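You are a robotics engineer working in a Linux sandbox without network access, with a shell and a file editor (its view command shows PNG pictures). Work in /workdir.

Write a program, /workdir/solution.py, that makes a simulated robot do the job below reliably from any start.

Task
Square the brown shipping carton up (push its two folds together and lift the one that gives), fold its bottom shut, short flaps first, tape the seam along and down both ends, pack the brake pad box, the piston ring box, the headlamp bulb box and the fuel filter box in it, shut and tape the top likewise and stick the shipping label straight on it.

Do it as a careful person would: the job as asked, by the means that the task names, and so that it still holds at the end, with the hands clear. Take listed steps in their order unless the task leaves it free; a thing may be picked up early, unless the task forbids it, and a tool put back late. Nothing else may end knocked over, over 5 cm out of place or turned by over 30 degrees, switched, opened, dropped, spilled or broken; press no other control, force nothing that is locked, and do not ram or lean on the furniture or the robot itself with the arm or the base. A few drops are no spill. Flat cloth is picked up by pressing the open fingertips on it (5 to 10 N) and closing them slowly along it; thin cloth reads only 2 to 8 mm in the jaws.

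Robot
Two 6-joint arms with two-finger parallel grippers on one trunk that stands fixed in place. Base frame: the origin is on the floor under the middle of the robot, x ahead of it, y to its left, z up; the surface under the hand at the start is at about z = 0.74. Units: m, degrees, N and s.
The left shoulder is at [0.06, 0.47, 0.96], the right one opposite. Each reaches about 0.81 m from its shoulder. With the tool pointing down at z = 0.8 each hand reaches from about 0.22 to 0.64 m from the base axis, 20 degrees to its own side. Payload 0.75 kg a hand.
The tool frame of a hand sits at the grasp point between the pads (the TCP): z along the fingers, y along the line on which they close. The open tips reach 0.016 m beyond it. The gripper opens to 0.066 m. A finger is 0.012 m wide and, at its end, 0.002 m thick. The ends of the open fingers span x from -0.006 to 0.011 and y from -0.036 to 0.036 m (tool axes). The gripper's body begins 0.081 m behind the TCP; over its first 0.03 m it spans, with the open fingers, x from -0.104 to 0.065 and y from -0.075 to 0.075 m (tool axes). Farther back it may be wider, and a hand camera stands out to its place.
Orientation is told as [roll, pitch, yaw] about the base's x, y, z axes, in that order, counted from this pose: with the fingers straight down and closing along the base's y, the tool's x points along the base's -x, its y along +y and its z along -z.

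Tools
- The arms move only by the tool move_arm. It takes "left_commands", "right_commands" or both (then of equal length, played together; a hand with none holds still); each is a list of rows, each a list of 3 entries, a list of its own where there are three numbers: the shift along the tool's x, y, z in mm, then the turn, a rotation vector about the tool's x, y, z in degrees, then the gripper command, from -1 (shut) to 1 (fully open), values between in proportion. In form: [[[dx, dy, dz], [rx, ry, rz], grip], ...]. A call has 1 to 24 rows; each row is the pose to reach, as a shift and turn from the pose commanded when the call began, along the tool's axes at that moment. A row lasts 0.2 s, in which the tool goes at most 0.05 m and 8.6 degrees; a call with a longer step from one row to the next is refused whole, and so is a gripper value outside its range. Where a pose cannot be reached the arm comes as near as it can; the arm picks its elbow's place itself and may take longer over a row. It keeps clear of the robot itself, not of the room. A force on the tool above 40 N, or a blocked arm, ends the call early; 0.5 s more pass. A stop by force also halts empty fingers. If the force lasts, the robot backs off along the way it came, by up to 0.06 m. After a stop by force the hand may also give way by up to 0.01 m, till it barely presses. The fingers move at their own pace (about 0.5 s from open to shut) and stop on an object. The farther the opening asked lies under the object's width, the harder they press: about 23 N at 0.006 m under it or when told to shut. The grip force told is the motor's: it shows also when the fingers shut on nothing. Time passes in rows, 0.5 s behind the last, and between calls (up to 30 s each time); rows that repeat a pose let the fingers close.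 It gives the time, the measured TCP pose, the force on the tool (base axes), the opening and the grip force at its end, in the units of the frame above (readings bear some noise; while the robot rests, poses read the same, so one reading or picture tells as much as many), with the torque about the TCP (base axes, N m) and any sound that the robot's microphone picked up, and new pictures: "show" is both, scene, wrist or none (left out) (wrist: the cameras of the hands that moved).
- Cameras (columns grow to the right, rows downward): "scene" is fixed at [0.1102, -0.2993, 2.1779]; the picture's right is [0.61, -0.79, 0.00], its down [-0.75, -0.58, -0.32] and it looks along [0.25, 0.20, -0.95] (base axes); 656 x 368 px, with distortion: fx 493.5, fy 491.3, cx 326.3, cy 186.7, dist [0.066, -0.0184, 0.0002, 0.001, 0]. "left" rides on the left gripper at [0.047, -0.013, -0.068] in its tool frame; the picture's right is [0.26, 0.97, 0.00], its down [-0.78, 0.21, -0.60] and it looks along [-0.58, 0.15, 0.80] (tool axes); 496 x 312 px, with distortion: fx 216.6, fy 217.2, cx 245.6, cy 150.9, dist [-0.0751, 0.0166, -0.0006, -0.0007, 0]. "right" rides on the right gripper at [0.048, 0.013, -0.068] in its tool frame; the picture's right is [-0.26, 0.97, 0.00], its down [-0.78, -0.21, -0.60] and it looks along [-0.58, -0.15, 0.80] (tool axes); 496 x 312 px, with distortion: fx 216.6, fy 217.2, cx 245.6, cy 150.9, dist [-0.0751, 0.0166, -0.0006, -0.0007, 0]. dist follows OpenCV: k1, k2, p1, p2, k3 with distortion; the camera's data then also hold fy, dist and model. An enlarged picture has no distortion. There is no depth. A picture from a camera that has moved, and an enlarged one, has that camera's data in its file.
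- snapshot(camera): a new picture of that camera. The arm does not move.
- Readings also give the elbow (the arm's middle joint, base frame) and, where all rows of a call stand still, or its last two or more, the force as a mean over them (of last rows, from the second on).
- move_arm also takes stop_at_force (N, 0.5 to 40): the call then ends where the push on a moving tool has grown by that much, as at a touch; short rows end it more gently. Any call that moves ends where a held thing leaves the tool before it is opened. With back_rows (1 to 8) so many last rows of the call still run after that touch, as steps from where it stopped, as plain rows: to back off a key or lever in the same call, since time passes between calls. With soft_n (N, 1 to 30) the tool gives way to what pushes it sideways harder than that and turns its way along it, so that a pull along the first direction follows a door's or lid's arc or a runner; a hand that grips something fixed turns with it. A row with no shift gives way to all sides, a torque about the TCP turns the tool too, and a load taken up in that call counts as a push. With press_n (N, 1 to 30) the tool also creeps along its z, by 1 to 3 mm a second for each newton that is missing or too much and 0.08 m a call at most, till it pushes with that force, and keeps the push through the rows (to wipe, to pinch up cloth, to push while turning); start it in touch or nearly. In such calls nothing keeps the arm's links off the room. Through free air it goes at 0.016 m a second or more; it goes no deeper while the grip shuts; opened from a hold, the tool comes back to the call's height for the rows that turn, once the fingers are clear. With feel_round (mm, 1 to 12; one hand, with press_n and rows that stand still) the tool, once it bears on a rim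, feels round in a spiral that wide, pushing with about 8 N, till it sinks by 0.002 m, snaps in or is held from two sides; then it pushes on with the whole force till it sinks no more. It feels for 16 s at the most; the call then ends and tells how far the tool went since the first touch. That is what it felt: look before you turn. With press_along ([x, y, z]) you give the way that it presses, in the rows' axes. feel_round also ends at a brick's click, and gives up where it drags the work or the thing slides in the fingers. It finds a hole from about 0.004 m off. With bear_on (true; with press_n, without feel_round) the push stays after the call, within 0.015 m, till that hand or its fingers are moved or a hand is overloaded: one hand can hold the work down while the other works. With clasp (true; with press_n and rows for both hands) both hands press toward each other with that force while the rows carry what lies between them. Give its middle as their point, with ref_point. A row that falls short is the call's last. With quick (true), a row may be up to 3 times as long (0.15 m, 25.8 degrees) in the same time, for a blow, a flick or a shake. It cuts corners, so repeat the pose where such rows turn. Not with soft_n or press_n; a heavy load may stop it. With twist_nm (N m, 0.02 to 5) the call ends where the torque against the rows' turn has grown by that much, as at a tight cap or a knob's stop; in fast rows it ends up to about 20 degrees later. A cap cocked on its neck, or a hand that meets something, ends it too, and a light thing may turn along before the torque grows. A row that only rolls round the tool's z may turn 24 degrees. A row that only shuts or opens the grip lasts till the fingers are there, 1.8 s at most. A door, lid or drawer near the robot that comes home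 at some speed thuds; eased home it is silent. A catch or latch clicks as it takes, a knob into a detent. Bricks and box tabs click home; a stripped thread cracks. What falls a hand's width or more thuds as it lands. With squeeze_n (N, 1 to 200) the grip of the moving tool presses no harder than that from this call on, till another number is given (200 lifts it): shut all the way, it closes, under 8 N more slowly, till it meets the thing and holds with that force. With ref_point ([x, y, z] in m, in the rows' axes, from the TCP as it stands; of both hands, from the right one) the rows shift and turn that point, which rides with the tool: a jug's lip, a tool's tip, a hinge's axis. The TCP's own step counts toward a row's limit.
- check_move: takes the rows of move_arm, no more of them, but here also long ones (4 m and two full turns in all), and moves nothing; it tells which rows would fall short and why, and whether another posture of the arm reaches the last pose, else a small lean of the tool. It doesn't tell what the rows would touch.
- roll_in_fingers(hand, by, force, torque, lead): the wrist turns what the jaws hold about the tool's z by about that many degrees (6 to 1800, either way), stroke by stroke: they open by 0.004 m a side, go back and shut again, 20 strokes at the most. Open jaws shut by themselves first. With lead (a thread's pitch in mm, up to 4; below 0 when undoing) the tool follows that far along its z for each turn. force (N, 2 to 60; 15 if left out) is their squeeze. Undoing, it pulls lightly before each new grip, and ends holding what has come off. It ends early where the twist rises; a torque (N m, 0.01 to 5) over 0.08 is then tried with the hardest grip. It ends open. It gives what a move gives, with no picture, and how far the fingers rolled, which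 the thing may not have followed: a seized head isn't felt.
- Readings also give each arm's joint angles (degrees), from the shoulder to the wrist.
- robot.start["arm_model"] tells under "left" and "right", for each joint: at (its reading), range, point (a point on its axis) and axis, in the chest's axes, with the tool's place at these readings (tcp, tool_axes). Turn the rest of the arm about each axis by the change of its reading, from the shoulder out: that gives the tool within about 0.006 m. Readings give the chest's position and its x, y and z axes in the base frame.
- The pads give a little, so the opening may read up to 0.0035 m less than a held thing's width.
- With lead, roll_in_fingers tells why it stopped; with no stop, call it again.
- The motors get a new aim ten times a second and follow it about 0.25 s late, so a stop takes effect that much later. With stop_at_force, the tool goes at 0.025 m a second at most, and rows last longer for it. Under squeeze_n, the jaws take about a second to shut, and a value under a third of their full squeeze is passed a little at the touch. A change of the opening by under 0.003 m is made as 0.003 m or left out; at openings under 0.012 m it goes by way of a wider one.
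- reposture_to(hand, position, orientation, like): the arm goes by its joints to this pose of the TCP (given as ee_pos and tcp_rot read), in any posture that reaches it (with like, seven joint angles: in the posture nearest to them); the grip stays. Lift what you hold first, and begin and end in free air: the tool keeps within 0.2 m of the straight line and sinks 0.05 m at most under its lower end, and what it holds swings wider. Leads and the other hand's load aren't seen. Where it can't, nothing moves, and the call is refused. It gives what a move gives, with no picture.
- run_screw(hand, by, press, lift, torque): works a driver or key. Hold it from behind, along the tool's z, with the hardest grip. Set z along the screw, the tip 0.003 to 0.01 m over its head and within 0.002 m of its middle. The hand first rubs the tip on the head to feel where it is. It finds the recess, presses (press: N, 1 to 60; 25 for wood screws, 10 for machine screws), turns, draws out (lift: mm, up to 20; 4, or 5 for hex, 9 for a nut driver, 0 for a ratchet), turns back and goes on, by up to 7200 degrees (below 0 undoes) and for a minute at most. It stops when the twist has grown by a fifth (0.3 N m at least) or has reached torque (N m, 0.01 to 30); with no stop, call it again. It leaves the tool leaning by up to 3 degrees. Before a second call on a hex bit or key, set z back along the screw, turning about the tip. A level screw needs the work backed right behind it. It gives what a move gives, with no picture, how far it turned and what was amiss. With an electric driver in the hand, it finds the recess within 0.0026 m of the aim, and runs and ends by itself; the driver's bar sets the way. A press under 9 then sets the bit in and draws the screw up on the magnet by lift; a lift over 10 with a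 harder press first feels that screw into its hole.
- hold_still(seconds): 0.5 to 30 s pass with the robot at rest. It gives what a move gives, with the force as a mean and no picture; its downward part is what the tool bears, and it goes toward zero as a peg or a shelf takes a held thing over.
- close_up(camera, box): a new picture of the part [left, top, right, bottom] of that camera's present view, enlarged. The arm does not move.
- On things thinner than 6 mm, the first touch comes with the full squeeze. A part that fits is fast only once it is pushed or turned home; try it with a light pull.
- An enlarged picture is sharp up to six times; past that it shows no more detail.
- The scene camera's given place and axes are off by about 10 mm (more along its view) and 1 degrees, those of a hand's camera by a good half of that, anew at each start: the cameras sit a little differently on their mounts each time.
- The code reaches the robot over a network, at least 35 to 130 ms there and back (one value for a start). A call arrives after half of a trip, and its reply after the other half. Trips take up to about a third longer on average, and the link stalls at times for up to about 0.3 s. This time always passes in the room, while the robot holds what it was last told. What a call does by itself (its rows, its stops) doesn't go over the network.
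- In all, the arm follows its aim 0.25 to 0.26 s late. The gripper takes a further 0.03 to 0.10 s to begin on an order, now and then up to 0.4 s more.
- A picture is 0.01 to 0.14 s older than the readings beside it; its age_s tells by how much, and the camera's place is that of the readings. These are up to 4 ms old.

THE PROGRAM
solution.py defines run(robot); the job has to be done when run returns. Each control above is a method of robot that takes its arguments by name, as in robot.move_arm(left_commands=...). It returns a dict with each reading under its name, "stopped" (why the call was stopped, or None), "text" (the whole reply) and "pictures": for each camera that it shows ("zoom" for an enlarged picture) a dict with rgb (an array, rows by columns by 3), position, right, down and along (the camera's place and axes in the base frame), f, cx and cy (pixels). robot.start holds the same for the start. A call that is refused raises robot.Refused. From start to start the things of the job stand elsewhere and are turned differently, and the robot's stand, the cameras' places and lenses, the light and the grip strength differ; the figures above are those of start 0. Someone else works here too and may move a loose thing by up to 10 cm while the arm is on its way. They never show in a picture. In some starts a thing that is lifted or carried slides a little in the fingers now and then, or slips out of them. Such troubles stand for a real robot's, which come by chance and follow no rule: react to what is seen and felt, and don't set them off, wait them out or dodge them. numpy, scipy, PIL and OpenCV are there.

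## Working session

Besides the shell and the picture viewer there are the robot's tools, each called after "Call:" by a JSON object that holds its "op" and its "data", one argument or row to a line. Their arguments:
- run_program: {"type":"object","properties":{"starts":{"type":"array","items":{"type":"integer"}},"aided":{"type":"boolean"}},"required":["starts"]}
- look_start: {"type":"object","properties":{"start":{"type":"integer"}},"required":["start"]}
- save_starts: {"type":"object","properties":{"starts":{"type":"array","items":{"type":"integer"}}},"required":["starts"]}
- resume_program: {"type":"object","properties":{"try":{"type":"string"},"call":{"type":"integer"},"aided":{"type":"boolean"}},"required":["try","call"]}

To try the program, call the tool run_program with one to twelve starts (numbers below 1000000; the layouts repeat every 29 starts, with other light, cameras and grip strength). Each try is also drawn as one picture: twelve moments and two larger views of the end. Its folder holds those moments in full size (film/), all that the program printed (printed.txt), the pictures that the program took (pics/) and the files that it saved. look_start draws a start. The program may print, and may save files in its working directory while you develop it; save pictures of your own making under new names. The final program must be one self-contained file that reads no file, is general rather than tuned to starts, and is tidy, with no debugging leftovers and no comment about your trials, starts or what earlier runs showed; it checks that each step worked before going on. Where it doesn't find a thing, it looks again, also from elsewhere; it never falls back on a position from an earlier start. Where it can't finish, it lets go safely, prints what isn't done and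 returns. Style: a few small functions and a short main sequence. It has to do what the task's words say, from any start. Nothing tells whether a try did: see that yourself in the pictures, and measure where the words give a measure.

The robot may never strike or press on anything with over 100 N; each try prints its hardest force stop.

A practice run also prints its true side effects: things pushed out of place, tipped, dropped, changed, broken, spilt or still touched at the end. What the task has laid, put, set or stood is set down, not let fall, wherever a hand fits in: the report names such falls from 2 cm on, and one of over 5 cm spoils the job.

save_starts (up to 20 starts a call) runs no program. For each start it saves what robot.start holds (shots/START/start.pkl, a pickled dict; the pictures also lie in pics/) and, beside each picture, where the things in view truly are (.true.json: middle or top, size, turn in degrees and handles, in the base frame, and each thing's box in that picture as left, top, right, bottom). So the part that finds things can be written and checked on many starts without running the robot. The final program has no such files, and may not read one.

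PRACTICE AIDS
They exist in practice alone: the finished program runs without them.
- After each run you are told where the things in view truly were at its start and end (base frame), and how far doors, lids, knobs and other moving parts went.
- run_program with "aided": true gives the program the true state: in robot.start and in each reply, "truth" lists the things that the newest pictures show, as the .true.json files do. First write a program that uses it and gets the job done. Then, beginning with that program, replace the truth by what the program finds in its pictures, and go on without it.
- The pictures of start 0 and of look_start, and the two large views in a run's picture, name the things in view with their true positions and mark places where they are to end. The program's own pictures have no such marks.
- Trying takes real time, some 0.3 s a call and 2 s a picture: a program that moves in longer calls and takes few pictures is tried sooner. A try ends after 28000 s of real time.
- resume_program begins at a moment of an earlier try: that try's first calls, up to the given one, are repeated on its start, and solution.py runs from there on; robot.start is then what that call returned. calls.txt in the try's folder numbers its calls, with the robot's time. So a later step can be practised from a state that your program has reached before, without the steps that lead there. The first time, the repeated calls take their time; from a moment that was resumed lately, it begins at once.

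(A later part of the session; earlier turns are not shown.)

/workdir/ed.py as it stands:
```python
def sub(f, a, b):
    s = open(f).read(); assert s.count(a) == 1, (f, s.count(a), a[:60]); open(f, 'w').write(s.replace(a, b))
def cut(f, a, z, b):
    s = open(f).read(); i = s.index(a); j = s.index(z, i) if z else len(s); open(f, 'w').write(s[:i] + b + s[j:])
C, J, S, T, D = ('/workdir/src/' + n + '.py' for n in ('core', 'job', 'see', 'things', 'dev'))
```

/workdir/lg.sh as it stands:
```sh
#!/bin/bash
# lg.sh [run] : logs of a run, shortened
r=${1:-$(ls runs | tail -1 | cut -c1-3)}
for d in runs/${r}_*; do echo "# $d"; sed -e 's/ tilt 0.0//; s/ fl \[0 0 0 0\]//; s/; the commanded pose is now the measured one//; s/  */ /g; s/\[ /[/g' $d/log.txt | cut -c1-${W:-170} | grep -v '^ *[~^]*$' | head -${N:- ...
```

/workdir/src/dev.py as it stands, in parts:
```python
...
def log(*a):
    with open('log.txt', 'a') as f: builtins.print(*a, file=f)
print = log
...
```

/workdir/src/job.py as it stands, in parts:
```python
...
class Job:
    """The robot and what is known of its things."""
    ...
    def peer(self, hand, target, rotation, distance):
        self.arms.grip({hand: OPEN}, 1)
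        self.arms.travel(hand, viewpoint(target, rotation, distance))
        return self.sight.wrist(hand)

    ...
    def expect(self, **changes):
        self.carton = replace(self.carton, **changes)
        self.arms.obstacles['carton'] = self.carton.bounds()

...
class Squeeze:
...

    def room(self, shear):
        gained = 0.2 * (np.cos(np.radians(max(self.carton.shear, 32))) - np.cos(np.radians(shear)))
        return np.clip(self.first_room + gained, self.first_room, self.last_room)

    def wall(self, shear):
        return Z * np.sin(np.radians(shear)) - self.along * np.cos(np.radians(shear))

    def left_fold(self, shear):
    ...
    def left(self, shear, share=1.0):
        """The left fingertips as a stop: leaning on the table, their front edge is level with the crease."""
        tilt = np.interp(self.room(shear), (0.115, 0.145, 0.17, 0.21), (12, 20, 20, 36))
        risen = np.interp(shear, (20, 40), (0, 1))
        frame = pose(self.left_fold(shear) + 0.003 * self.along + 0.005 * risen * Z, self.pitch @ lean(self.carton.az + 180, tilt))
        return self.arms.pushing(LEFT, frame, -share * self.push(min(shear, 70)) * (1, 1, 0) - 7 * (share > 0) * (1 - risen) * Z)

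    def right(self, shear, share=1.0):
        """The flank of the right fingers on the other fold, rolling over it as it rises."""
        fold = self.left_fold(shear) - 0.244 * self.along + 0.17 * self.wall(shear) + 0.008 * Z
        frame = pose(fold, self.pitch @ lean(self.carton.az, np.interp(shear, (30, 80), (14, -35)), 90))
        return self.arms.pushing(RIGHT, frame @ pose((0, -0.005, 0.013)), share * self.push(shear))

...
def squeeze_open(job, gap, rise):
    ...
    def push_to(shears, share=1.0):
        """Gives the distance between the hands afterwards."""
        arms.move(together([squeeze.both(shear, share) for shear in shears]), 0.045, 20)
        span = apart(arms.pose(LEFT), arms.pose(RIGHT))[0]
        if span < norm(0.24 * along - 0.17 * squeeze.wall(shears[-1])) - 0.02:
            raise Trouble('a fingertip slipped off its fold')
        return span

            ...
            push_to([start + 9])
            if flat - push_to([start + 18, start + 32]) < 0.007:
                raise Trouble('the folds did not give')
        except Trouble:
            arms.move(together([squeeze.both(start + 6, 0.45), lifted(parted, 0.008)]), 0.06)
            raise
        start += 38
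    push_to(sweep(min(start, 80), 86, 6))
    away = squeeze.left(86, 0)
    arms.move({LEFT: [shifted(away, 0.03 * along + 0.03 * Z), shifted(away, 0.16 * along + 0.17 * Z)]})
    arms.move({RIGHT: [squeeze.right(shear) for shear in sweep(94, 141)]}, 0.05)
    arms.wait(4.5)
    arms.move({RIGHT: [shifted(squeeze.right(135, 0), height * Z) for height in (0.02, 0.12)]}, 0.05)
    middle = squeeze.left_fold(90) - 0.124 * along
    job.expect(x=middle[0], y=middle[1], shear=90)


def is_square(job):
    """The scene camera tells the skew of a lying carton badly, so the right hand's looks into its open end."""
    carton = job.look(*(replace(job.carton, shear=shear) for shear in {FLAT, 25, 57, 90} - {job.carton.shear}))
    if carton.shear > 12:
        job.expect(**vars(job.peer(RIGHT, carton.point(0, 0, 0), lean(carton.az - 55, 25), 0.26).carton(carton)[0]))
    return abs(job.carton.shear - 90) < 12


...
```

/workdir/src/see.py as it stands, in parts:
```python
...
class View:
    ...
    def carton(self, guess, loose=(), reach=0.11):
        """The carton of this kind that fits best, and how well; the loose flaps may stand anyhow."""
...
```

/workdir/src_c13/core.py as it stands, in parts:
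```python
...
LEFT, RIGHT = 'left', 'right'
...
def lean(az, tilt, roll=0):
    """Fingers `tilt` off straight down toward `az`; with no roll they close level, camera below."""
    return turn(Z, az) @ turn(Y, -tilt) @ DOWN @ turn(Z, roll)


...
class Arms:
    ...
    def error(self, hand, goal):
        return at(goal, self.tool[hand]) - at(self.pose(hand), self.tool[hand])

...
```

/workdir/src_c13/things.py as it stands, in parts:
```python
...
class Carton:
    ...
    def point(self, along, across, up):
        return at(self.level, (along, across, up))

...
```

Call:
{"op": "resume_program", "data": {
  "try": "139_start25",
  "call": 171,
  "aided": true
}}

```text
start 25: the program ran to its end; ended at 752 s after 295 calls; force stops 1, the hardest at 40 N; side effects: none; picture: runs/148_start25/film.png
truly, at the start (base frame, m): brake pad box middle [0.453, -0.349, 0.764], turned -9.0 degrees; brown shipping carton inside top [0.433, 0.005, 0.828], turned -97.0 degrees; piston ring box middle [0.445, -0.448, 0.76], turned -2.0 degrees; headlamp bulb box middle [0.603, -0.361, 0.769], turned -4.0 degrees; fuel filter box middle [0.595, -0.46, 0.768], turned -7.0 degrees; shipping label middle [0.594, 0.409, 0.824], turned -88.0 degrees; brown shipping carton left bottom flap middle [0.392, 0.045, 0.749], turned to 0.0 degrees (shut 90.0, open 0.0); brown shipping carton front bottom flap middle [0.384, 0.011, 0.742], turned to 0.0 degrees (shut 90.0, open 0.0); brown shipping carton left wall middle [0.481, 0.034, 0.749], turned to 2.0 degrees (shut 90.0, open 0.0); brown shipping carton left top flap middle [0.57, 0.023, 0.749], turned to 0.0 degrees (shut 90.0, open 0.0); brown shipping carton back bottom flap middle [0.363, -0.158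, 0.752], turned to 0.0 degrees (shut 90.0, open 0.0); brown shipping carton front top flap middle [0.57, -0.012, 0.742], turned to 0.0 degrees (shut 90.0, open 0.0); red tape gun middle [0.538, 0.26, 0.778], turned 2.0 degrees; brown shipping carton back wall middle [0.456, -0.169, 0.752], turned to 178.0 degrees (shut 90.0, open 0.0); laundry basket middle [0.565, -0.845, 0.782], turned -90.0 degrees; orange work t-shirt middle [0.582, -0.843, 0.788], its own corners (two of the hem, then the upper outer ends) [[0.581, -0.715, 0.754], [0.607, -0.851, 0.746], [0.46, -0.74, 0.745], [0.647, -0.764, 0.745]], the middle of its top edge [0.553, -0.972, 0.749], 13% lying open
truly, at the end (base frame, m): brown shipping carton middle [0.352, 0.056, 0.876], turned -134.0 degrees; brake pad box middle [0.453, -0.349, 0.764], turned -9.0 degrees; brown shipping carton inside top [0.415, -0.004, 0.921], turned -134.0 degrees; piston ring box middle [0.445, -0.448, 0.76], turned -2.0 degrees; headlamp bulb box middle [0.603, -0.361, 0.769], turned -4.0 degrees; fuel filter box middle [0.595, -0.46, 0.768], turned -7.0 degrees; shipping label middle [0.594, 0.409, 0.824], turned -88.0 degrees; brown shipping carton left wall middle [0.497, 0.081, 0.876], turned to 87.7 degrees (shut 90.0, open 0.0); brown shipping carton right wall middle [0.328, -0.095, 0.876], turned to 87.7 degrees (shut 90.0, open 0.0); brown shipping carton left bottom flap middle [0.466, 0.051, 0.921], turned to 92.6 degrees (shut 90.0, open 0.0); brown shipping carton right bottom flap middle [0.359, -0.065, 0.918], turned to 96.6 degrees (shut 90.0, open 0.0); red tape gun middle [0.539, 0.259, 0.778], turned 2.0 degrees; brown shipping carton left top flap middle [0.497, 0.081, 0.787], turned to 0.2 degrees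 (shut 90.0, open 0.0); brown shipping carton right top flap middle [0.328, -0.095, 0.787], turned to 0.0 degrees (shut 90.0, open 0.0); brown shipping carton back bottom flap middle [0.441, -0.039, 0.927], turned to 90.4 degrees (shut 90.0, open 0.0); brown shipping carton front bottom flap middle [0.383, 0.026, 0.927], turned to 89.9 degrees (shut 90.0, open 0.0)
truly, parts that move: brown shipping carton left bottom flap turns from 90 (shut) to 0 (open) degrees: 0 at the start, 0 to 155.8 on the way, 92.6 at the end; brown shipping carton front bottom flap turns from 90 (shut) to 0 (open) degrees: 0 at the start, -43 to 90.4 on the way, 89.9 at the end; brown shipping carton left wall turns from 90 (shut) to 0 (open) degrees: 2 at the start, 2 to 133.2 on the way, 87.7 at the end; brown shipping carton left top flap turns from 90 (shut) to 0 (open) degrees: 0 at the start, 0 to 0.3 on the way, 0.2 at the end; brown shipping carton back bottom flap turns from 90 (shut) to 0 (open) degrees: 0 at the start, -43.1 to 90.5 on the way, 90.4 at the end; brown shipping carton front top flap turns from 90 (shut) to 0 (open) degrees: 0 at the start, -2.2 to 2.5 on the way, 1.2 at the end; brown shipping carton back wall turns from 90 (shut) to 0 (open) degrees: 178 at the start, 46.8 to 178 on the way, 92.3 at the end; brown shipping carton back top flap turns from 90 (shut) to 0 (open) degrees: 0 at the start, -2.4 to 4.1 on the way, -0.6 at the end
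```

Call:
{"op": "resume_program", "data": {
  "try": "139_start56",
  "call": 62,
  "aided": true
}}

```text
start 56: the program ran to its end; ended at 525 s after 194 calls; force stops 0; side effects: none; picture: runs/149_start56/film.png
truly, at the start (base frame, m): brake pad box middle [0.511, -0.202, 0.764], turned -38.0 degrees; brown shipping carton inside top [0.438, 0.194, 0.828], turned -90.0 degrees; piston ring box middle [0.455, -0.285, 0.76], turned -31.0 degrees; headlamp bulb box middle [0.635, -0.287, 0.769], turned -33.0 degrees; fuel filter box middle [0.578, -0.37, 0.768], turned -36.0 degrees; shipping label middle [0.605, 0.572, 0.824], turned -90.0 degrees; brown shipping carton left bottom flap middle [0.392, 0.23, 0.749], turned to 0.0 degrees (shut 90.0, open 0.0); brown shipping carton front bottom flap middle [0.388, 0.195, 0.742], turned to 0.0 degrees (shut 90.0, open 0.0); brown shipping carton left wall middle [0.482, 0.229, 0.749], turned to 2.0 degrees (shut 90.0, open 0.0); brown shipping carton back bottom flap middle [0.387, 0.025, 0.752], turned to 0.0 degrees (shut 90.0, open 0.0); brown shipping carton back wall middle [0.481, 0.024, 0.752], turned to 178.0 degrees (shut 90.0, open 0.0); brown shipping carton left top flap middle [0.572, 0.229, 0.749], turned to 0.0 degrees (shut 90.0, open 0.0); brown shipping carton front top flap middle [0.576, 0.194, 0.742], turned to 0.0 degrees (shut 90.0, open 0.0); red tape gun middle [0.543, 0.426, 0.778], turned 0.0 degrees; spares board middle [0.553, -0.292, 0.75], turned -124.0 degrees; brown shipping carton back top flap middle [0.575, 0.024, 0.752], turned to 0.0 degrees (shut 90.0, open 0.0)
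truly, at the end (base frame, m): brown shipping carton middle [0.452, 0.008, 0.742], turned -109.0 degrees; brake pad box middle [0.506, -0.233, 0.764], turned -34.0 degrees; brown shipping carton inside top [0.41, 0.022, 0.828], turned -109.0 degrees; piston ring box middle [0.456, -0.319, 0.76], turned -27.0 degrees; headlamp bulb box middle [0.636, -0.307, 0.769], turned -29.0 degrees; fuel filter box middle [0.586, -0.393, 0.768], turned -31.0 degrees; shipping label middle [0.605, 0.572, 0.824], turned -90.0 degrees; brown shipping carton left wall middle [0.492, 0.126, 0.829], turned to 91.6 degrees (shut 90.0, open 0.0); brown shipping carton left bottom flap middle [0.407, 0.155, 0.829], turned to 0.0 degrees (shut 90.0, open 0.0); brown shipping carton back bottom flap middle [0.365, 0.043, 0.915], turned to 0.1 degrees (shut 90.0, open 0.0); brown shipping carton left top flap middle [0.577, 0.097, 0.829], turned to 0.0 degrees (shut 90.0, open 0.0); brown shipping carton right bottom flap middle [0.329, -0.076, 0.829], turned to 0.0 degrees (shut 90.0, open 0.0); red tape gun middle [0.543, 0.426, 0.778], turned 0.0 degrees; brown shipping carton back wall middle [0.454, 0.013, 0.915], turned to 88.4 degrees (shut 90.0, open 0.0); brown shipping carton right wall middle [0.414, -0.105, 0.829], turned to 91.6 degrees (shut 90.0, open 0.0); tape board middle [0.545, 0.49, 0.75], turned -90.0 degrees
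truly, parts that move: brown shipping carton left bottom flap turns from 90 (shut) to 0 (open) degrees: 0 at the start, 0 to 0 on the way, 0 at the end; brown shipping carton front bottom flap turns from 90 (shut) to 0 (open) degrees: 0 at the start, 0 to 1.2 on the way, 0.9 at the end; brown shipping carton left wall turns from 90 (shut) to 0 (open) degrees: 2 at the start, 2 to 135 on the way, 91.6 at the end; brown shipping carton back bottom flap turns from 90 (shut) to 0 (open) degrees: 0 at the start, 0 to 0.1 on the way, 0.1 at the end; brown shipping carton back wall turns from 90 (shut) to 0 (open) degrees: 178 at the start, 45 to 178 on the way, 88.4 at the end; brown shipping carton left top flap turns from 90 (shut) to 0 (open) degrees: 0 at the start, 0 to 0 on the way, 0 at the end; brown shipping carton front top flap turns from 90 (shut) to 0 (open) degrees: 0 at the start, 0 to 0.2 on the way, 0.2 at the end; brown shipping carton back top flap turns from 90 (shut) to 0 (open) degrees: 0 at the start, 0 to 0.1 on the way, 0.1 at the end
```

```bash
cd /workdir; N=75 W=150 ./lg.sh 147 | grep -v GUN; ./lg.sh 149; N=200 W=120 ./lg.sh 148 | grep -v "^ [0-9]* *$" | tail -85
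```

```text
# runs/147_start44
== 4 fold_short_flaps 171 t=365
 173 (0.343,-0.039) az 38 sh 93 fl [0 0 -23 -24] m 61 
 177 L [22 180 263] F[1 -2 -1] g0 R [-25 -243 153] F[1 0 1] g42 (0.341,-0.040) az 37 sh 93 fl [-1 1 -23 -24] 
 184 reached L [153 12 68] F[4 -10 2] g0 R [-116 7 155] F[3 2 2] g42 
 188 reached L [153 12 29] F[-5 13 -1] g0 R [-118 5 113] F[0 0 2] g42 
 190 L [128 10 28] F[-4 12 -1] g0 R [-101 5 110] F[-6 -3 -2] g43 (0.338,-0.042) az 37 sh 93 fl [1 1 -23 -24] 
 192 R [-89 7 111] F[-10 -3 -1] g43 (0.337,-0.042) az 37 sh 93 fl [12 1 -23 -24] 
 194 R [-79 8 108] F[-10 -2 0] g44 (0.337,-0.041) az 36 sh 93 fl [23 1 -23 -24] 
 196 R [-64 8 103] F[-8 -2 2] g43 (0.339,-0.041) az 37 sh 92 tilt 0.8 z 0.878 fl [39 1 -23 -24] 
 198 L [128 11 25] F[5 -8 2] g0 R [-55 7 96] F[-3 1 4] g43 (0.342,-0.037) az 36 sh 92 tilt 1.1 z 0.879 fl [52 1 -23 -24] 
 200 L [129 11 24] F[4 -7 1] g0 R [-51 7 84] F[0 2 6] g39 (0.343,-0.036) az 37 sh 91 fl [64 1 -23 -24] 
 202 L [128 11 21] F[5 -12 0] g0 R [-48 6 69] F[2 2 7] g31 (0.344,-0.037) az 37 sh 91 fl [78 1 -23 -24] 
 204 L [129 12 20] F[4 -8 -1] g0 R [-47 5 48] F[2 1 6] g24 (0.341,-0.041) az 37 sh 90 fl [96 1 -23 -24] 
 206 L [128 12 27] F[-1 6 -2] g0 R [-50 5 33] F[1 0 6] g24 (0.341,-0.041) az 38 sh 90 fl [110 1 -23 -24] 
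 208 L [128 10 30] F[-3 8 -2] g0 (0.341,-0.041) az 38 sh 90 fl [112 1 -23 -24] 
 210 
 212 L [155 12 147] F[0 -2 -3] g0 R [-44 7 171] F[0 0 -4] g24 (0.339,-0.042) az 38 sh 90 fl [65 1 -23 -24] 
 216 (0.341,-0.041) az 38 sh 90 fl [66 1 -24 -24] m 63 
 220 L [143 42 284] F[-1 3 -4] g42 R [-109 -190 390] F[1 0 -2] g0 
 229 reached L [121 10 156] F[1 -6 4] g42 R [-150 6 73] F[0 -1 3] g0 
 232 reached L [120 13 113] F[-2 11 -3] g42 R [-150 7 28] F[1 0 3] g0 
 234 L [106 12 114] F[-1 13 -4] g42 R [-123 4 23] F[-6 -3 0] g0 (0.336,-0.045) az 38 sh 90 fl [65 2 -23 -24] 
 236 L [96 12 115] F[1 10 -2] g43 R [-123 6 26] F[-7 -4 0] g0 (0.339,-0.043) az 36 sh 90 fl [65 10 -23 -24] 
 238 L [85 11 112] F[4 6 2] g43 (0.339,-0.043) az 36 sh 90 fl [65 21 -23 -24] 
 240 L [71 10 104] F[4 3 4] g42 (0.339,-0.043) az 36 sh 90 fl [65 39 -23 -24] 
 242 L [60 11 94] F[3 -4 6] g42 (0.340,-0.043) az 36 sh 90 fl [65 55 -23 -24] 
 244 L [52 11 77] F[2 4 3] g40 (0.340,-0.042) az 37 sh 90 fl [65 73 -23 -24] 
 246 L [50 11 63] F[1 3 4] g33 (0.340,-0.041) az 37 sh 90 fl [65 85 -23 -24] 
 248 L [51 11 46] F[-2 14 0] g24 (0.340,-0.042) az 37 sh 90 fl [65 100 -23 -24] 
 250 L [54 11 33] F[-2 11 2] g24 (0.340,-0.042) az 37 sh 90 fl [65 112 -23 -24] 
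 252 (0.341,-0.042) az 37 sh 90 fl [65 112 -23 -24] 
 254 (0.341,-0.043) az 37 sh 90 fl [65 112 -23 -24] 
 256 L [51 10 171] F[1 -12 2] g24 R [-153 5 149] F[1 0 -4] g0 (0.342,-0.043) az 37 sh 89 fl [65 65 -23 -24] 
 260 (0.343,-0.041) az 38 sh 89 fl [65 69 -24 -24] m 55 
 264 L [36 162 482] F[0 1 -3] g42 R [-162 -162 285] F[2 1 1] g42 
 274 reached L [59 9 137] F[0 -6 0] g42 R [-55 7 141] F[0 0 2] g42 
 280 reached L [59 10 99] F[1 -4 2] g42 R [-55 8 94] F[1 1 2] g42 
 282 L [54 11 84] F[-1 13 -2] g40 R [-49 9 82] F[1 1 3] g39 (0.341,-0.043) az 37 sh 89 fl [65 66 -23 -24] 
 284 L [48 11 70] F[0 2 2] g34 R [-47 8 69] F[2 2 4] g35 (0.341,-0.043) az 37 sh 89 fl [78 80 -23 -24] 
 286 L [48 11 53] F[-1 -2 4] g27 R [-47 7 54] F[2 1 5] g28 (0.342,-0.043) az 37 sh 89 fl [91 93 -23 -24] 
 288 L [54 11 36] F[-4 14 0] g23 R [-50 7 41] F[2 0 4] g23 (0.342,-0.043) az 37 sh 89 fl [103 109 -23 -24] 
 290 L [59 9 30] F[-3 2 4] g23 R [-56 7 24] F[-1 -2 3] g23 (0.342,-0.043) az 37 sh 89 fl [120 116 -23 -24] 
 292 L [70 8 15] F[-3 5 2] g23 R [-65 7 11] F[-3 -3 1] g23 (0.342,-0.043) az 37 sh 89 fl [135 134 -23 -24] 
 294 L [79 8 2] F[-3 4 0] g23 R [-72 8 3] F[-3 -3 2] g23 (0.342,-0.042) az 37 sh 89 fl [145 148 -23 -24] 
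 296 L [81 7 -4] F[-4 -12 9] g23 R [-77 8 -1] F[5 0 2] g23 (0.342,-0.042) az 37 sh 90 fl [152 152 -23 -24] 
 298 (0.342,-0.042) az 37 sh 90 fl [152 153 -23 -24] 
 300 (0.341,-0.042) az 37 sh 90 fl [152 153 -23 -24] 
 302 L [53 6 170] F[1 0 -4] g24 R [-47 6 163] F[0 0 -4] g24 (0.340,-0.042) az 38 sh 89 fl [91 91 -23 -24] 
 306 (0.342,-0.040) az 38 sh 89 fl [91 96 -24 -23] m 52 
== 5 shut_and_tape 306 t=504
 347 tape gun [321 196] 5 m 25 err [-2 1 0] 1
# runs/149_start56
== 1 square_up 66 t=154
 68 (0.481,0.102) az 89 sh 2 lying m 32 
 77 (0.427,0.087) az 94 sh 2 lying m 26 gauge [-1. -7. -1.]
 99 (0.438,0.020) az 91 sh 57 lying fl [3 -1 -2 0] m 40 
 wrist (0.439,0.022) az 91 sh 56 lying fl [3 -1 0 0] 
 126 (0.443,0.017) az 86 sh 71 lying fl [3 6 0 0] m 29 !! TRUE (0.443,0.013) az 86 sh 77 lying fl [0 0 0 1]
 wrist (0.441,0.008) az 86 sh 76 lying fl [3 3 0 1] 
 152 (0.446,0.013) az 81 sh 77 lying fl [3 3 -4 1] m 25 
 wrist (0.444,0.011) az 80 sh 78 lying fl [3 3 -3 2] 
 179 (0.450,0.020) az 76 sh 76 lying fl [3 3 -4 2] m 21 
 wrist (0.449,0.021) az 76 sh 75 lying fl [3 3 -2 2] 
 206 (0.441,-0.017) az 73 sh 108 lying fl [7 3 -2 2] m 22 !! TRUE (0.455,0.031) az 74 sh 77 lying fl [0 0 0 1]
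 wrist (0.440,-0.015) az 73 sh 105 lying fl [7 4 -2 0] !! TRUE (0.455,0.031) az 74 sh 77 lying fl [0 0 0 1]
Trouble in trying to square the carton up: the carton was moved
 224 (0.439,-0.020) az 73 sh 39 lying fl [5 0 -2 0] m 28 
 wrist (0.440,-0.020) az 73 sh 38 lying fl [5 0 -2 0] 
 251 (0.447,-0.011) az 71 sh 104 lying fl [7 0 -2 0] m 23 !! TRUE (0.453,0.010) az 71 sh 92 lying fl [0 0 0 1]
 wrist (0.452,0.005) az 71 sh 91 lying fl [7 0 0 0] 
== end call 256 t 522.8
# runs/148_start25
== 5 shut_and_tape 175 t=384
 178 (0.405,-0.010) az 47 sh 88 fl [97 100 -23 -24] m 59 
 215 tape gun [438 236] 2 m 25 err [-7 -4 0] 0
 237 reached (0.410,-0.006) az 46 sh 88 tilt 0.6 z 0.877 fl [97 93 90 90] GUN [42 -3 97] est [32 4 93] lean 20 side 2 pi
 243 reached GUN [39 -4 90] est [29 2 87] lean 20 side 2 piv 48 tw -1 F[0 -7 0] d[0 -2 0 0 0 1] 
 245 (0.411,-0.006) az 46 sh 88 fl [97 93 90 90] GUN [40 0 64] est [31 4 59] lean 19 side 1 piv 48 tw -0 F[0 -9 8] d[0 -
 247 GUN [40 -2 64] est [31 3 59] lean 20 side 1 piv 48 tw -0 F[0 -6 10] d[1 0 1 -1 1 -1] 
 249 (0.410,-0.005) az 46 sh 88 fl [97 93 90 90] GUN [42 1 64] est [35 6 59] lean 18 side 1 piv 48 tw -1 F[0 4 5] d[0 0 
 251 GUN [58 3 64] est [52 7 58] lean 16 side 0 piv 48 tw -1 F[-1 8 3] d[-1 0 0 -2 1 -2] rip
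 253 GUN [88 1 64] est [81 3 59] lean 13 side -0 piv 47 tw -1 F[-1 9 2] d[0 0 0 -2 1 -1] rip
 255 GUN [116 0 64] est [108 2 60] lean 12 side -0 piv 47 tw -1 F[-3 8 3] d[0 0 0 -1 0 -1] rip
 257 (0.410,-0.006) az 46 sh 88 fl [97 93 90 90] GUN [152 6 47] est [145 8 43] lean 11 side -2 piv 47 tw -1 F[-2 7 -7] d
 259 GUN [167 2 32] est [163 5 28] lean 12 side -1 piv 47 tw -1 F[3 -13 0] d[0 -3 0 0 0 0] 
 261 (0.412,-0.006) az 46 sh 88 fl [97 93 90 90] GUN [166 3 32] est [161 6 28] lean 12 side -1 piv 47 tw -1 F[3 -13 -1] 
 263 GUN [167 2 32] est [161 6 28] lean 12 side -0 piv 48 tw -1 F[2 -13 0] d[0 -3 0 0 0 0] 
 266 reached GUN [168 2 33] est [161 7 29] lean 11 side -0 piv 48 tw -1 F[2 -10 -1] d[0 -2 0 0 0 0] 
 268 GUN [168 5 33] est [161 7 29] lean 11 side -1 piv 47 tw -1 F[1 -10 -2] d[0 -2 0 0 0 0] 
 271 reached GUN [174 0 28] est [162 3 26] lean 58 side 4 piv 48 tw -0 F[-5 7 -6] d[0 -2 0 0 0 2] 
 277 reached GUN [164 2 17] est [152 3 14] lean 59 side 3 piv 47 tw -1 F[1 -1 -7] d[0 -3 0 0 0 2] 
 279 GUN [138 3 21] est [123 3 21] lean 59 side 3 piv 47 tw 0 F[11 -12 -5] d[1 -3 1 1 0 3] rip
 281 GUN [138 3 21] est [123 2 22] lean 59 side 3 piv 47 tw 1 F[10 -11 -5] d[2 -3 0 1 0 4] 
 283 GUN [139 6 9] est [121 4 13] lean 58 side 2 piv 46 tw 1 F[12 -10 -4] d[2 -3 1 1 0 3] rip
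 285 GUN [137 8 0] est [121 4 3] lean 58 side 2 piv 46 tw 1 F[8 -6 -4] d[2 -2 1 1 0 3] 
 287 GUN [139 8 -1] est [120 4 4] lean 58 side 2 piv 46 tw 1 F[1 2 -8] d[2 -2 0 0 1 4] 
 289 GUN [138 8 10] est [120 4 15] lean 58 side 2 piv 46 tw 1 F[3 -2 -9] d[2 -3 -1 0 1 4] 
 291 GUN [138 7 30] est [119 3 36] lean 58 side 1 piv 46 tw 2 F[4 -1 -10] d[2 -3 -1 0 1 4] 
 293 GUN [133 8 55] est [116 3 60] lean 59 side 1 piv 45 tw 1 F[3 -1 -6] d[2 -3 0 0 0 3] 
 295 GUN [117 9 67] est [97 5 73] lean 60 side -1 piv 45 tw 2 F[-1 -2 -8] d[0 -3 -1 0 0 2] 
 297 GUN [125 8 79] est [107 4 83] lean 57 side 1 piv 46 tw 1 F[9 -12 -3] d[0 -3 0 0 0 1] 
 300 reached GUN [56 1 97] est [39 5 93] lean 8 side 1 piv 48 tw 1 F[0 12 -12] d[0 -1 -1 -1 0 1] 
 305 reached GUN [52 0 93] est [37 4 89] lean 8 side 1 piv 48 tw 1 F[0 -6 1] d[1 -1 0 0 -1 1] 
 307 (0.413,-0.007) az 46 sh 88 fl [97 93 90 90] GUN [52 4 64] est [38 4 60] lean 8 side -0 piv 46 tw 1 F[0 -11 8] d[1 -
 309 (0.412,-0.007) az 46 sh 88 fl [97 93 90 90] GUN [54 4 64] est [38 5 59] lean 7 side 0 piv 47 tw 1 F[0 -7 9] d[1 0 1
 311 GUN [38 12 64] est [24 9 58] lean 4 side -1 piv 46 tw 1 F[2 7 3] d[1 0 0 0 1 3] rip
 313 GUN [11 10 65] est [-4 7 58] lean 1 side -2 piv 46 tw 1 F[3 8 2] d[1 0 0 0 1 3] rip
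 315 GUN [-5 11 65] est [-24 6 56] lean -3 side -3 piv 45 tw 2 F[4 8 2] d[1 0 0 1 1 3] rip
 317 GUN [-26 11 64] est [-44 6 56] lean -3 side -3 piv 45 tw 2 F[5 9 0] d[1 0 1 0 0 3] rip
 319 GUN [-41 10 64] est [-62 6 56] lean -4 side -3 piv 45 tw 2 F[7 10 0] d[1 0 1 1 0 3] rip
 321 GUN [-64 14 64] est [-85 7 55] lean -4 side -3 piv 44 tw 2 F[0 -3 8] d[1 -1 2 0 -1 3] rip
 323 GUN [-66 13 64] est [-98 3 51] lean -8 side -2 piv 43 tw 5 F[-4 -10 10] d[1 -1 2 1 0 5] 
 325 GUN [-97 19 64] est [-128 10 52] lean -6 side -1 piv 43 tw 4 F[1 1 4] d[1 0 1 1 0 3] rip
 327 GUN [-131 20 58] est [-147 10 53] lean -1 side -0 piv 43 tw 2 F[-1 -3 7] d[1 0 0 0 0 3] 
 329 GUN [-162 22 34] est [-175 17 29] lean 2 side 0 piv 45 tw 1 F[-5 -7 0] d[0 -2 1 0 0 1] snap
 331 GUN [-157 13 49] est [-169 10 43] lean 1 side 3 piv 45 tw 1 F[8 11 -10] d[0 -1 -1 -1 0 0] 
 333 reached GUN [-166 12 35] est [-178 7 29] lean -4 side 5 piv 45 tw 0 F[-1 -1 -1] d[0 -1 0 -1 0 0] 
 339 reached GUN [-156 11 25] est [-167 7 18] lean -5 side 3 piv 45 tw 0 F[3 3 -9] d[0 -2 -1 0 0 0] 
 341 GUN [-136 8 27] est [-140 6 24] lean -5 side 3 piv 46 tw -1 F[0 3 -8] d[-1 -2 0 -1 0 -3] rip
 343 (0.413,-0.007) az 46 sh 88 fl [97 93 90 90] GUN [-134 8 28] est [-137 5 26] lean -5 side 3 piv 45 tw -2 F[-4 0 -6] 
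 345 GUN [-135 9 13] est [-134 5 11] lean -5 side 2 piv 45 tw -2 F[-12 -9 0] d[-2 -2 0 -2 0 -3] 
 347 GUN [-134 8 7] est [-132 6 6] lean -5 side 2 piv 46 tw -3 F[5 12 -8] d[-2 -1 -1 -1 1 -3] rip
 349 GUN [-134 8 4] est [-132 7 3] lean -5 side 2 piv 46 tw -3 F[-14 -11 0] d[-2 -3 2 -2 -1 -2] 
 351 GUN [-136 10 11] est [-129 9 10] lean -4 side 2 piv 46 tw -4 F[-11 -10 -3] d[-2 -3 0 -1 0 -3] 
 353 GUN [-135 6 36] est [-130 7 36] lean -3 side 5 piv 47 tw -3 F[-7 -4 -7] d[-2 -3 0 -1 0 -3] rip
 355 GUN [-135 6 48] est [-130 8 47] lean -2 side 5 piv 47 tw -4 F[-5 -2 -8] d[-2 -3 0 -1 0 -4] 
 357 GUN [-92 -4 80] est [-95 -3 78] lean -8 side 7 piv 47 tw -1 F[-10 -14 3] d[0 -3 1 0 -1 0] 
 359 GUN [-111 7 79] est [-116 9 77] lean -4 side 6 piv 47 tw -1 F[-1 -3 -7] d[0 -3 -1 0 0 0] 
 361 GUN [-106 10 85] est [-112 11 82] lean -5 side 6 piv 47 tw -1 F[-4 -7 -5] d[0 -3 0 0 0 0] 
 363 GUN [-56 104 100] est [-60 105 97] lean 1 side -1 piv 47 tw -1 F[-5 -10 0] d[0 -2 0 0 0 0] snap
 held [5 1 4] f5 [4 1 1] f3 [5 8 1] f5 [6 3 -8] f3
 374 (0.406,-0.009) az 46 sh 88 m 41 
 BARE tape [54 54 53 53 53 51] [38 37 39] [60 59 60 61 57 0] [45 40 47]
 389 tape gun [445 235] 2 m 26 err [-8 -4 0] 0
 413 reached (0.413,-0.008) az 46 sh 88 fl [97 93 90 90] GUN [47 -4 100] est [40 4 96] lean 10 side 2 piv 49 tw -1 F[2 1
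 418 reached GUN [51 -5 93] est [41 2 90] lean 10 side 2 piv 48 tw -0 F[0 -7 0] d[0 -1 0 0 -1 1] 
 420 (0.414,-0.008) az 46 sh 88 fl [97 93 90 90] GUN [49 0 65] est [41 3 61] lean 10 side 1 piv 47 tw -0 F[0 -6 5] d[0 -
 422 (0.413,-0.007) az 46 sh 88 fl [97 93 90 90] GUN [49 -3 65] est [40 3 61] lean 10 side 2 piv 48 tw -0 F[0 -9 13] d[1
 424 GUN [36 3 65] est [25 6 60] lean 5 side 1 piv 47 tw 0 F[2 6 3] d[1 1 0 0 1 2] rip
 426 GUN [10 9 64] est [-4 6 58] lean 2 side -2 piv 45 tw 1 F[2 8 2] d[1 0 0 0 1 3] rip
 428 GUN [-4 10 64] est [-22 4 57] lean -3 side -3 piv 44 tw 2 F[4 9 1] d[1 1 0 0 1 4] rip
 430 GUN [-23 10 65] est [-42 3 56] lean -3 side -3 piv 44 tw 2 F[5 9 0] d[1 0 0 0 1 3] rip
 432 GUN [-45 11 64] est [-63 6 56] lean -3 side -2 piv 45 tw 2 F[3 3 4] d[1 0 0 0 0 3] rip
 434 GUN [-64 10 64] est [-84 3 56] lean -3 side -2 piv 44 tw 2 F[6 10 -1] d[1 0 1 0 0 3] rip
 436 GUN [-80 14 64] est [-100 4 55] lean -3 side -2 piv 43 tw 2 F[3 6 2] d[1 0 1 0 -1 3] rip
 438 GUN [-86 13 64] est [-118 0 50] lean -7 side -1 piv 42 tw 4 F[-5 -10 11] d[1 -1 2 0 0 5] 
 440 GUN [-148 22 44] est [-158 15 38] lean 3 side -1 piv 44 tw -0 F[-1 -3 -1] d[0 -1 1 0 -1 0] rip
 442 GUN [-161 14 49] est [-169 7 43] lean 2 side 2 piv 44 tw -0 F[1 2 -3] d[0 -1 1 -1 -1 1] 
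 444 GUN [-156 14 90] est [-167 7 85] lean 2 side 5 piv 44 tw 0 F[-7 -11 0] d[0 -3 0 0 0 0] 
 446 GUN [-80 110 102] est [-89 101 96] lean -1 side -4 piv 44 tw -0 F[-7 -10 0] d[0 -2 0 0 0 0] snap
 held [4 -1 5] f5
 tape [53 54 53 52 52 50] [38 39 41] [59 59 61 59 58 59] [48 43 49]
== end call 466 t 751.9
```

```bash
cd /workdir; cat > once.py <<'EOF'
_u = Job.until; Job.until = lambda s, d, a, w, tries=3: _u(s, d, a, w, 1)
EOF
./b.py -r 139:56:1 -v square_up -c 8 -x once.py; grep -h "GUN" runs/147_start44/log.txt | sed -E 's/.*GUN \[ *(-?[0-9]+) +(-?[0-9]+) +(-?[0-9]+)\] est \[ *(-?[0-9]+) +(-?[0-9]+).*\] ?(rip|snap)?.*/\1,\2,\3(\5)\6/' | tr '\n' ' '; tail -5 runs/147_start44/log.txt
```

```text
resume 139_start56 call 62
35,-5,96(3) 34,-8,97(-1) 39,-4,64(1)rip 39,-6,64(0) 42,-3,64(2) 57,-2,64(4)rip 86,-6,64(1)rip 113,-6,64(0)rip 147,1,48(8) 167,-1,39(5) 167,0,39(6) 167,0,39(6) 167,0,40(6) 165,-1,40(5) 172,-7,30(0) 160,-5,19(0) 138,-6,24(0) 138,-7,19(-1)rip 137,-7,11(-2) 138,0,-6(2)rip 136,-1,-13(0) 136,-1,-13(0) 138,0,-8(2) 137,-1,14(-1)rip 137,-1,31(0) 137,-3,50(-2)rip 106,2,70(2) 133,1,70(2) 55,-13,95(6) 58,-15,91(4) 59,-12,65(6)snap 58,-12,65(6) 42,-7,65(4)rip 16,-4,64(6)rip -6,-4,64(3)rip -24,-5,64(2)rip -45,-4,64(2)rip -62,-4,64(2)rip -87,-1,64(3)rip -87,0,64(0) -148,7,50(11)rip -155,9,41(13) -163,4,41(9) -165,4,29(9)snap -156,2,19(7) -136,-2,11(4)rip -135,-3,16(5) -136,-4,12(4)rip -135,-4,-2(3) -135,-4,2(5) -135,-6,4(4) -134,-5,16(5)rip -135,-9,44(3) -127,-7,62(3)rip -94,-11,77(-2) -117,-3,87(7) -117,1,89(10) -60,93,99(105)snap   502    GUN [-60  93  99] est [-52 105 104] lean -0 side 2 piv 49 tw -1 F[-5 -9  1] d[ 0 -1  0  0  0  0] snap
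   held  [1 0 7] f5 [3 2 6] f5.5 [ 0 17 19] f5 [-2  3  5] f3
  514 (0.345,-0.041) az 39 sh 89 m 31 
   tape [49 47 45 42 39 38] [37 38 41] [61 61 62 61 61 62] [63 62 59]
== end call 525 t 728.7
```

Call:
{"op": "resume_program", "data": {
  "try": "139_start56",
  "call": 62,
  "aided": true
}}

```text
start 56: the program ran to its end; ended at 255 s after 87 calls; force stops 0; side effects: none; picture: runs/150_start56/film.png
truly, at the start (base frame, m): brake pad box middle [0.511, -0.202, 0.764], turned -38.0 degrees; brown shipping carton inside top [0.438, 0.194, 0.828], turned -90.0 degrees; piston ring box middle [0.455, -0.285, 0.76], turned -31.0 degrees; headlamp bulb box middle [0.635, -0.287, 0.769], turned -33.0 degrees; fuel filter box middle [0.578, -0.37, 0.768], turned -36.0 degrees; shipping label middle [0.605, 0.572, 0.824], turned -90.0 degrees; brown shipping carton left bottom flap middle [0.392, 0.23, 0.749], turned to 0.0 degrees (shut 90.0, open 0.0); brown shipping carton front bottom flap middle [0.388, 0.195, 0.742], turned to 0.0 degrees (shut 90.0, open 0.0); brown shipping carton left wall middle [0.482, 0.229, 0.749], turned to 2.0 degrees (shut 90.0, open 0.0); brown shipping carton back bottom flap middle [0.387, 0.025, 0.752], turned to 0.0 degrees (shut 90.0, open 0.0); brown shipping carton back wall middle [0.481, 0.024, 0.752], turned to 178.0 degrees (shut 90.0, open 0.0); brown shipping carton left top flap middle [0.572, 0.229, 0.749], turned to 0.0 degrees (shut 90.0, open 0.0); brown shipping carton front top flap middle [0.576, 0.194, 0.742], turned to 0.0 degrees (shut 90.0, open 0.0); red tape gun middle [0.543, 0.426, 0.778], turned 0.0 degrees; spares board middle [0.553, -0.292, 0.75], turned -124.0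 degrees; brown shipping carton back top flap middle [0.575, 0.024, 0.752], turned to 0.0 degrees (shut 90.0, open 0.0)
truly, at the end (base frame, m): brown shipping carton middle [0.437, 0.112, 0.742], turned -92.0 degrees; brake pad box middle [0.511, -0.203, 0.764], turned -38.0 degrees; brown shipping carton inside top [0.392, 0.114, 0.828], turned -92.0 degrees; piston ring box middle [0.455, -0.285, 0.76], turned -31.0 degrees; headlamp bulb box middle [0.635, -0.287, 0.769], turned -33.0 degrees; fuel filter box middle [0.578, -0.37, 0.768], turned -36.0 degrees; shipping label middle [0.605, 0.572, 0.824], turned -90.0 degrees; brown shipping carton back bottom flap middle [0.337, -0.046, 0.799], turned to 0.0 degrees (shut 90.0, open 0.0); brown shipping carton right bottom flap middle [0.339, -0.086, 0.768], turned to -0.0 degrees (shut 90.0, open 0.0); red tape gun middle [0.543, 0.426, 0.778], turned 0.0 degrees; brown shipping carton left wall middle [0.439, 0.152, 0.772], turned to 18.3 degrees (shut 90.0, open 0.0); brown shipping carton left bottom flap middle [0.349, 0.155, 0.772], turned to 0.1 degrees (shut 90.0, open 0.0); brown shipping carton back wall middle [0.43, -0.049, 0.799], turned to 161.7 degrees (shut 90.0, open 0.0); brown shipping carton left top flap middle [0.529, 0.148, 0.772], turned to 0.1 degrees (shut 90.0, open 0.0); brown shipping carton right wall middle [0.429, -0.089, 0.769], turned to 18.3 degrees (shut 90.0, open 0.0); tape board middle [0.545, 0.49, 0.75], turned -90.0 degrees
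truly, parts that move: brown shipping carton left bottom flap turns from 90 (shut) to 0 (open) degrees: 0 at the start, 0 to 0.1 on the way, 0.1 at the end; brown shipping carton front bottom flap turns from 90 (shut) to 0 (open) degrees: 0 at the start, 0 to 0.1 on the way, 0 at the end; brown shipping carton left wall turns from 90 (shut) to 0 (open) degrees: 2 at the start, 2 to 78.8 on the way, 18.3 at the end; brown shipping carton back bottom flap turns from 90 (shut) to 0 (open) degrees: 0 at the start, 0 to 0 on the way, 0 at the end; brown shipping carton back wall turns from 90 (shut) to 0 (open) degrees: 178 at the start, 101.2 to 178 on the way, 161.7 at the end; brown shipping carton left top flap turns from 90 (shut) to 0 (open) degrees: 0 at the start, 0 to 0.1 on the way, 0.1 at the end; brown shipping carton front top flap turns from 90 (shut) to 0 (open) degrees: 0 at the start, 0 to 0.1 on the way, 0 at the end; brown shipping carton back top flap turns from 90 (shut) to 0 (open) degrees: 0 at the start, 0 to 0 on the way, 0 at the end
```

```bash
cd /workdir; ./lg.sh
```

```text
# runs/150_start56
== 1 square_up 66 t=155
 68 (0.481,0.102) az 89 sh 2 lying m 32 
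 70 L [194 -140 454] F[0 -5 1] g0 R [-549 -97 484] F[0 -3 0] g66 (0.482,0.109) az 90 sh 2 lying 
 77 L [-8 21 10] F[2 2 1] g0 R [-550 -96 486] F[-1 -3 0] g66 
 79 
 81 L [-7 23 8] F[-2 -9 9] g0 (0.445,0.099) az 90 sh 2 lying 
 83 L [-7 24 8] F[-1 -9 9] g0 (0.434,0.096) az 91 sh 2 lying 
 85 L [-11 34 49] F[0 0 -4] g0 (0.433,0.095) az 91 sh 2 lying 
 89 (0.433,0.089) az 90 sh 2 lying m 27 gauge [-0. -6. -1.]
 91 L [156 -100 368] F[-1 -2 -2] g0 R [-538 -133 488] F[0 -2 1] g0 
 102 reached L [209 -1 16] F[0 2 2] g0 R [-221 1 17] F[1 -2 3] g0 
 105 L [212 4 -4] F[0 0 3] g0 R [-225 6 -3] F[-2 1 11] g0 
 107 L [202 7 -4] F[7 2 1] g0 R [-213 11 3] F[-11 5 2] g0 (0.436,0.100) az 91 sh 2 lying 
 109 R [-214 11 9] F[-7 0 -6] g0 (0.434,0.100) az 91 sh 2 lying 
 111 R [-213 10 6] F[-17 1 -4] g0 (0.436,0.100) az 91 sh 6 lying 
 113 R [-203 10 39] F[-14 -1 0] g0 (0.439,0.110) az 91 sh 30 lying 
 115 L [164 9 -65] F[8 4 1] g0 R [-179 10 68] F[-12 4 4] g0 (0.437,0.079) az 89 sh 60 lying 
 117 L [141 9 -74] F[10 4 2] g0 R [-159 10 81] F[-13 4 9] g0 (0.439,0.050) az 87 sh 76 lying 
 119 L [138 9 -76] F[15 5 3] g0 R [-155 8 83] F[0 -4 21] g0 (0.445,0.036) az 86 sh 79 lying 
 121 L [258 17 124] F[0 0 -4] g0 R [-141 14 123] F[1 0 2] g0 (0.434,0.031) az 88 sh 18 lying 
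 123 L [277 19 141] F[1 1 -4] g0 
 125 R [-118 4 106] F[-8 5 0] g0 
 127 R [-73 1 70] F[-5 3 0] g0 
 129 
 131 
 133 
 135 R [-80 -1 130] F[14 -7 0] g0 
 137 R [-79 -1 198] F[2 -2 -4] g0 
 141 (0.433,0.025) az 87 sh 18 lying m 42 
 143 R [-325 -69 515] F[1 -2 2] g66 
 147 R [-122 168 193] F[8 -2 0] g66 (0.434,0.032) az 88 sh 18 lying 
 wrist (0.433,0.025) az 87 sh 18 lying 
FAILED could not square the carton up
== end call 149 t 253.3
```

```bash
cd /workdir; python3 - <<'EOF'
import re, glob, numpy as np
for f in sorted(glob.glob('runs/1*/log.txt')) + sorted(glob.glob('runs/09*/log.txt')):
    P = [list(map(int, m)) for m in re.findall(r'GUN \[ *(-?\d+) +(-?\d+) +(-?\d+)\] est \[ *(-?\d+) +(-?\d+) +(-?\d+)\]', open(f).read())]
    if len(P) < 20: continue
    P = np.array(P); top = P[(P[:, 2] > 57) & (P[:, 2] < 68) & (abs(P[:, 1]) < 40)]
    def m(Q): return '%4.0f' % Q[:, 1].mean() if len(Q) else '   -'
    print(f[5:-8], 'top', *[m(top[(top[:, 0] >= a) & (top[:, 0] < b)]) for a, b in ((80, 135), (30, 80), (-30, 30), (-75, -30), (-135, -75))], ' walls', *[m(P[(abs(P[:, 0] - s * 136) < 5) & (P[:, 2] < 52)]) for s in (1, -1)])
EOF
```

```text
103_start17 top   -2    0   -2    0   -3  walls  -14    2
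104_start17 top   -4   -2   -2   -0   -3  walls  -14    2
108_start17 top   -4    1   -2   -0   -3  walls    -    1
111_start17 top   -1    0   -2    0    1  walls   -0  -14
112_start17 top    -    -    -    -    -  walls    -   -5
114_start17 top   -7   -4   -6   -7   -8  walls   -4  -13
123_start15 top    6    4    -    -    -  walls    2    -
126_start15 top    2    4    6    2    4  walls    6    3
147_start44 top   -6   -7   -4   -4   -3  walls   -3   -5
148_start25 top    3    2   10   12   16  walls    6    8
```

```bash
cd /workdir; cat > e1.py <<'EOF'
from ed import *
cut(J, "    def room(self, shear):", "    def wall(self, shear):", '''    def room(self, shear):
        """The sliding has to be over before the right hand bears down."""
        rate = np.clip(2 * (self.last_room - self.first_room), 0.2, 0.32)
        gained = rate * (np.cos(np.radians(max(self.carton.shear, 32))) - np.cos(np.radians(min(shear, 72))))
        return np.clip(self.first_room + gained, self.first_room, self.last_room)

''')
sub(J, '''    away = squeeze.left(86, 0)
''', '''    short = arms.error(RIGHT, squeeze.right(86, 0)) - arms.error(LEFT, away := squeeze.left(86, 0))
    arms.lag[RIGHT] += np.clip(short @ along, 0, 0.03) * along
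    push_to([86])
''')
sub(J, '''        job.expect(**vars(job.peer(RIGHT, carton.point(0, 0, 0), lean(carton.az - 55, 25), 0.26).carton(carton)[0]))
''', '''        view = job.peer(RIGHT, carton.point(0, 0, 0), lean(carton.az - 55, 25), 0.26)
        job.expect(**vars(max((view.carton(replace(carton, shear=shear)) for shear in (carton.shear, 180 - carton.shear)), key=second)[0]))
''')
EOF
python3 e1.py; ./b.py -s
```

```text
(no output)
```

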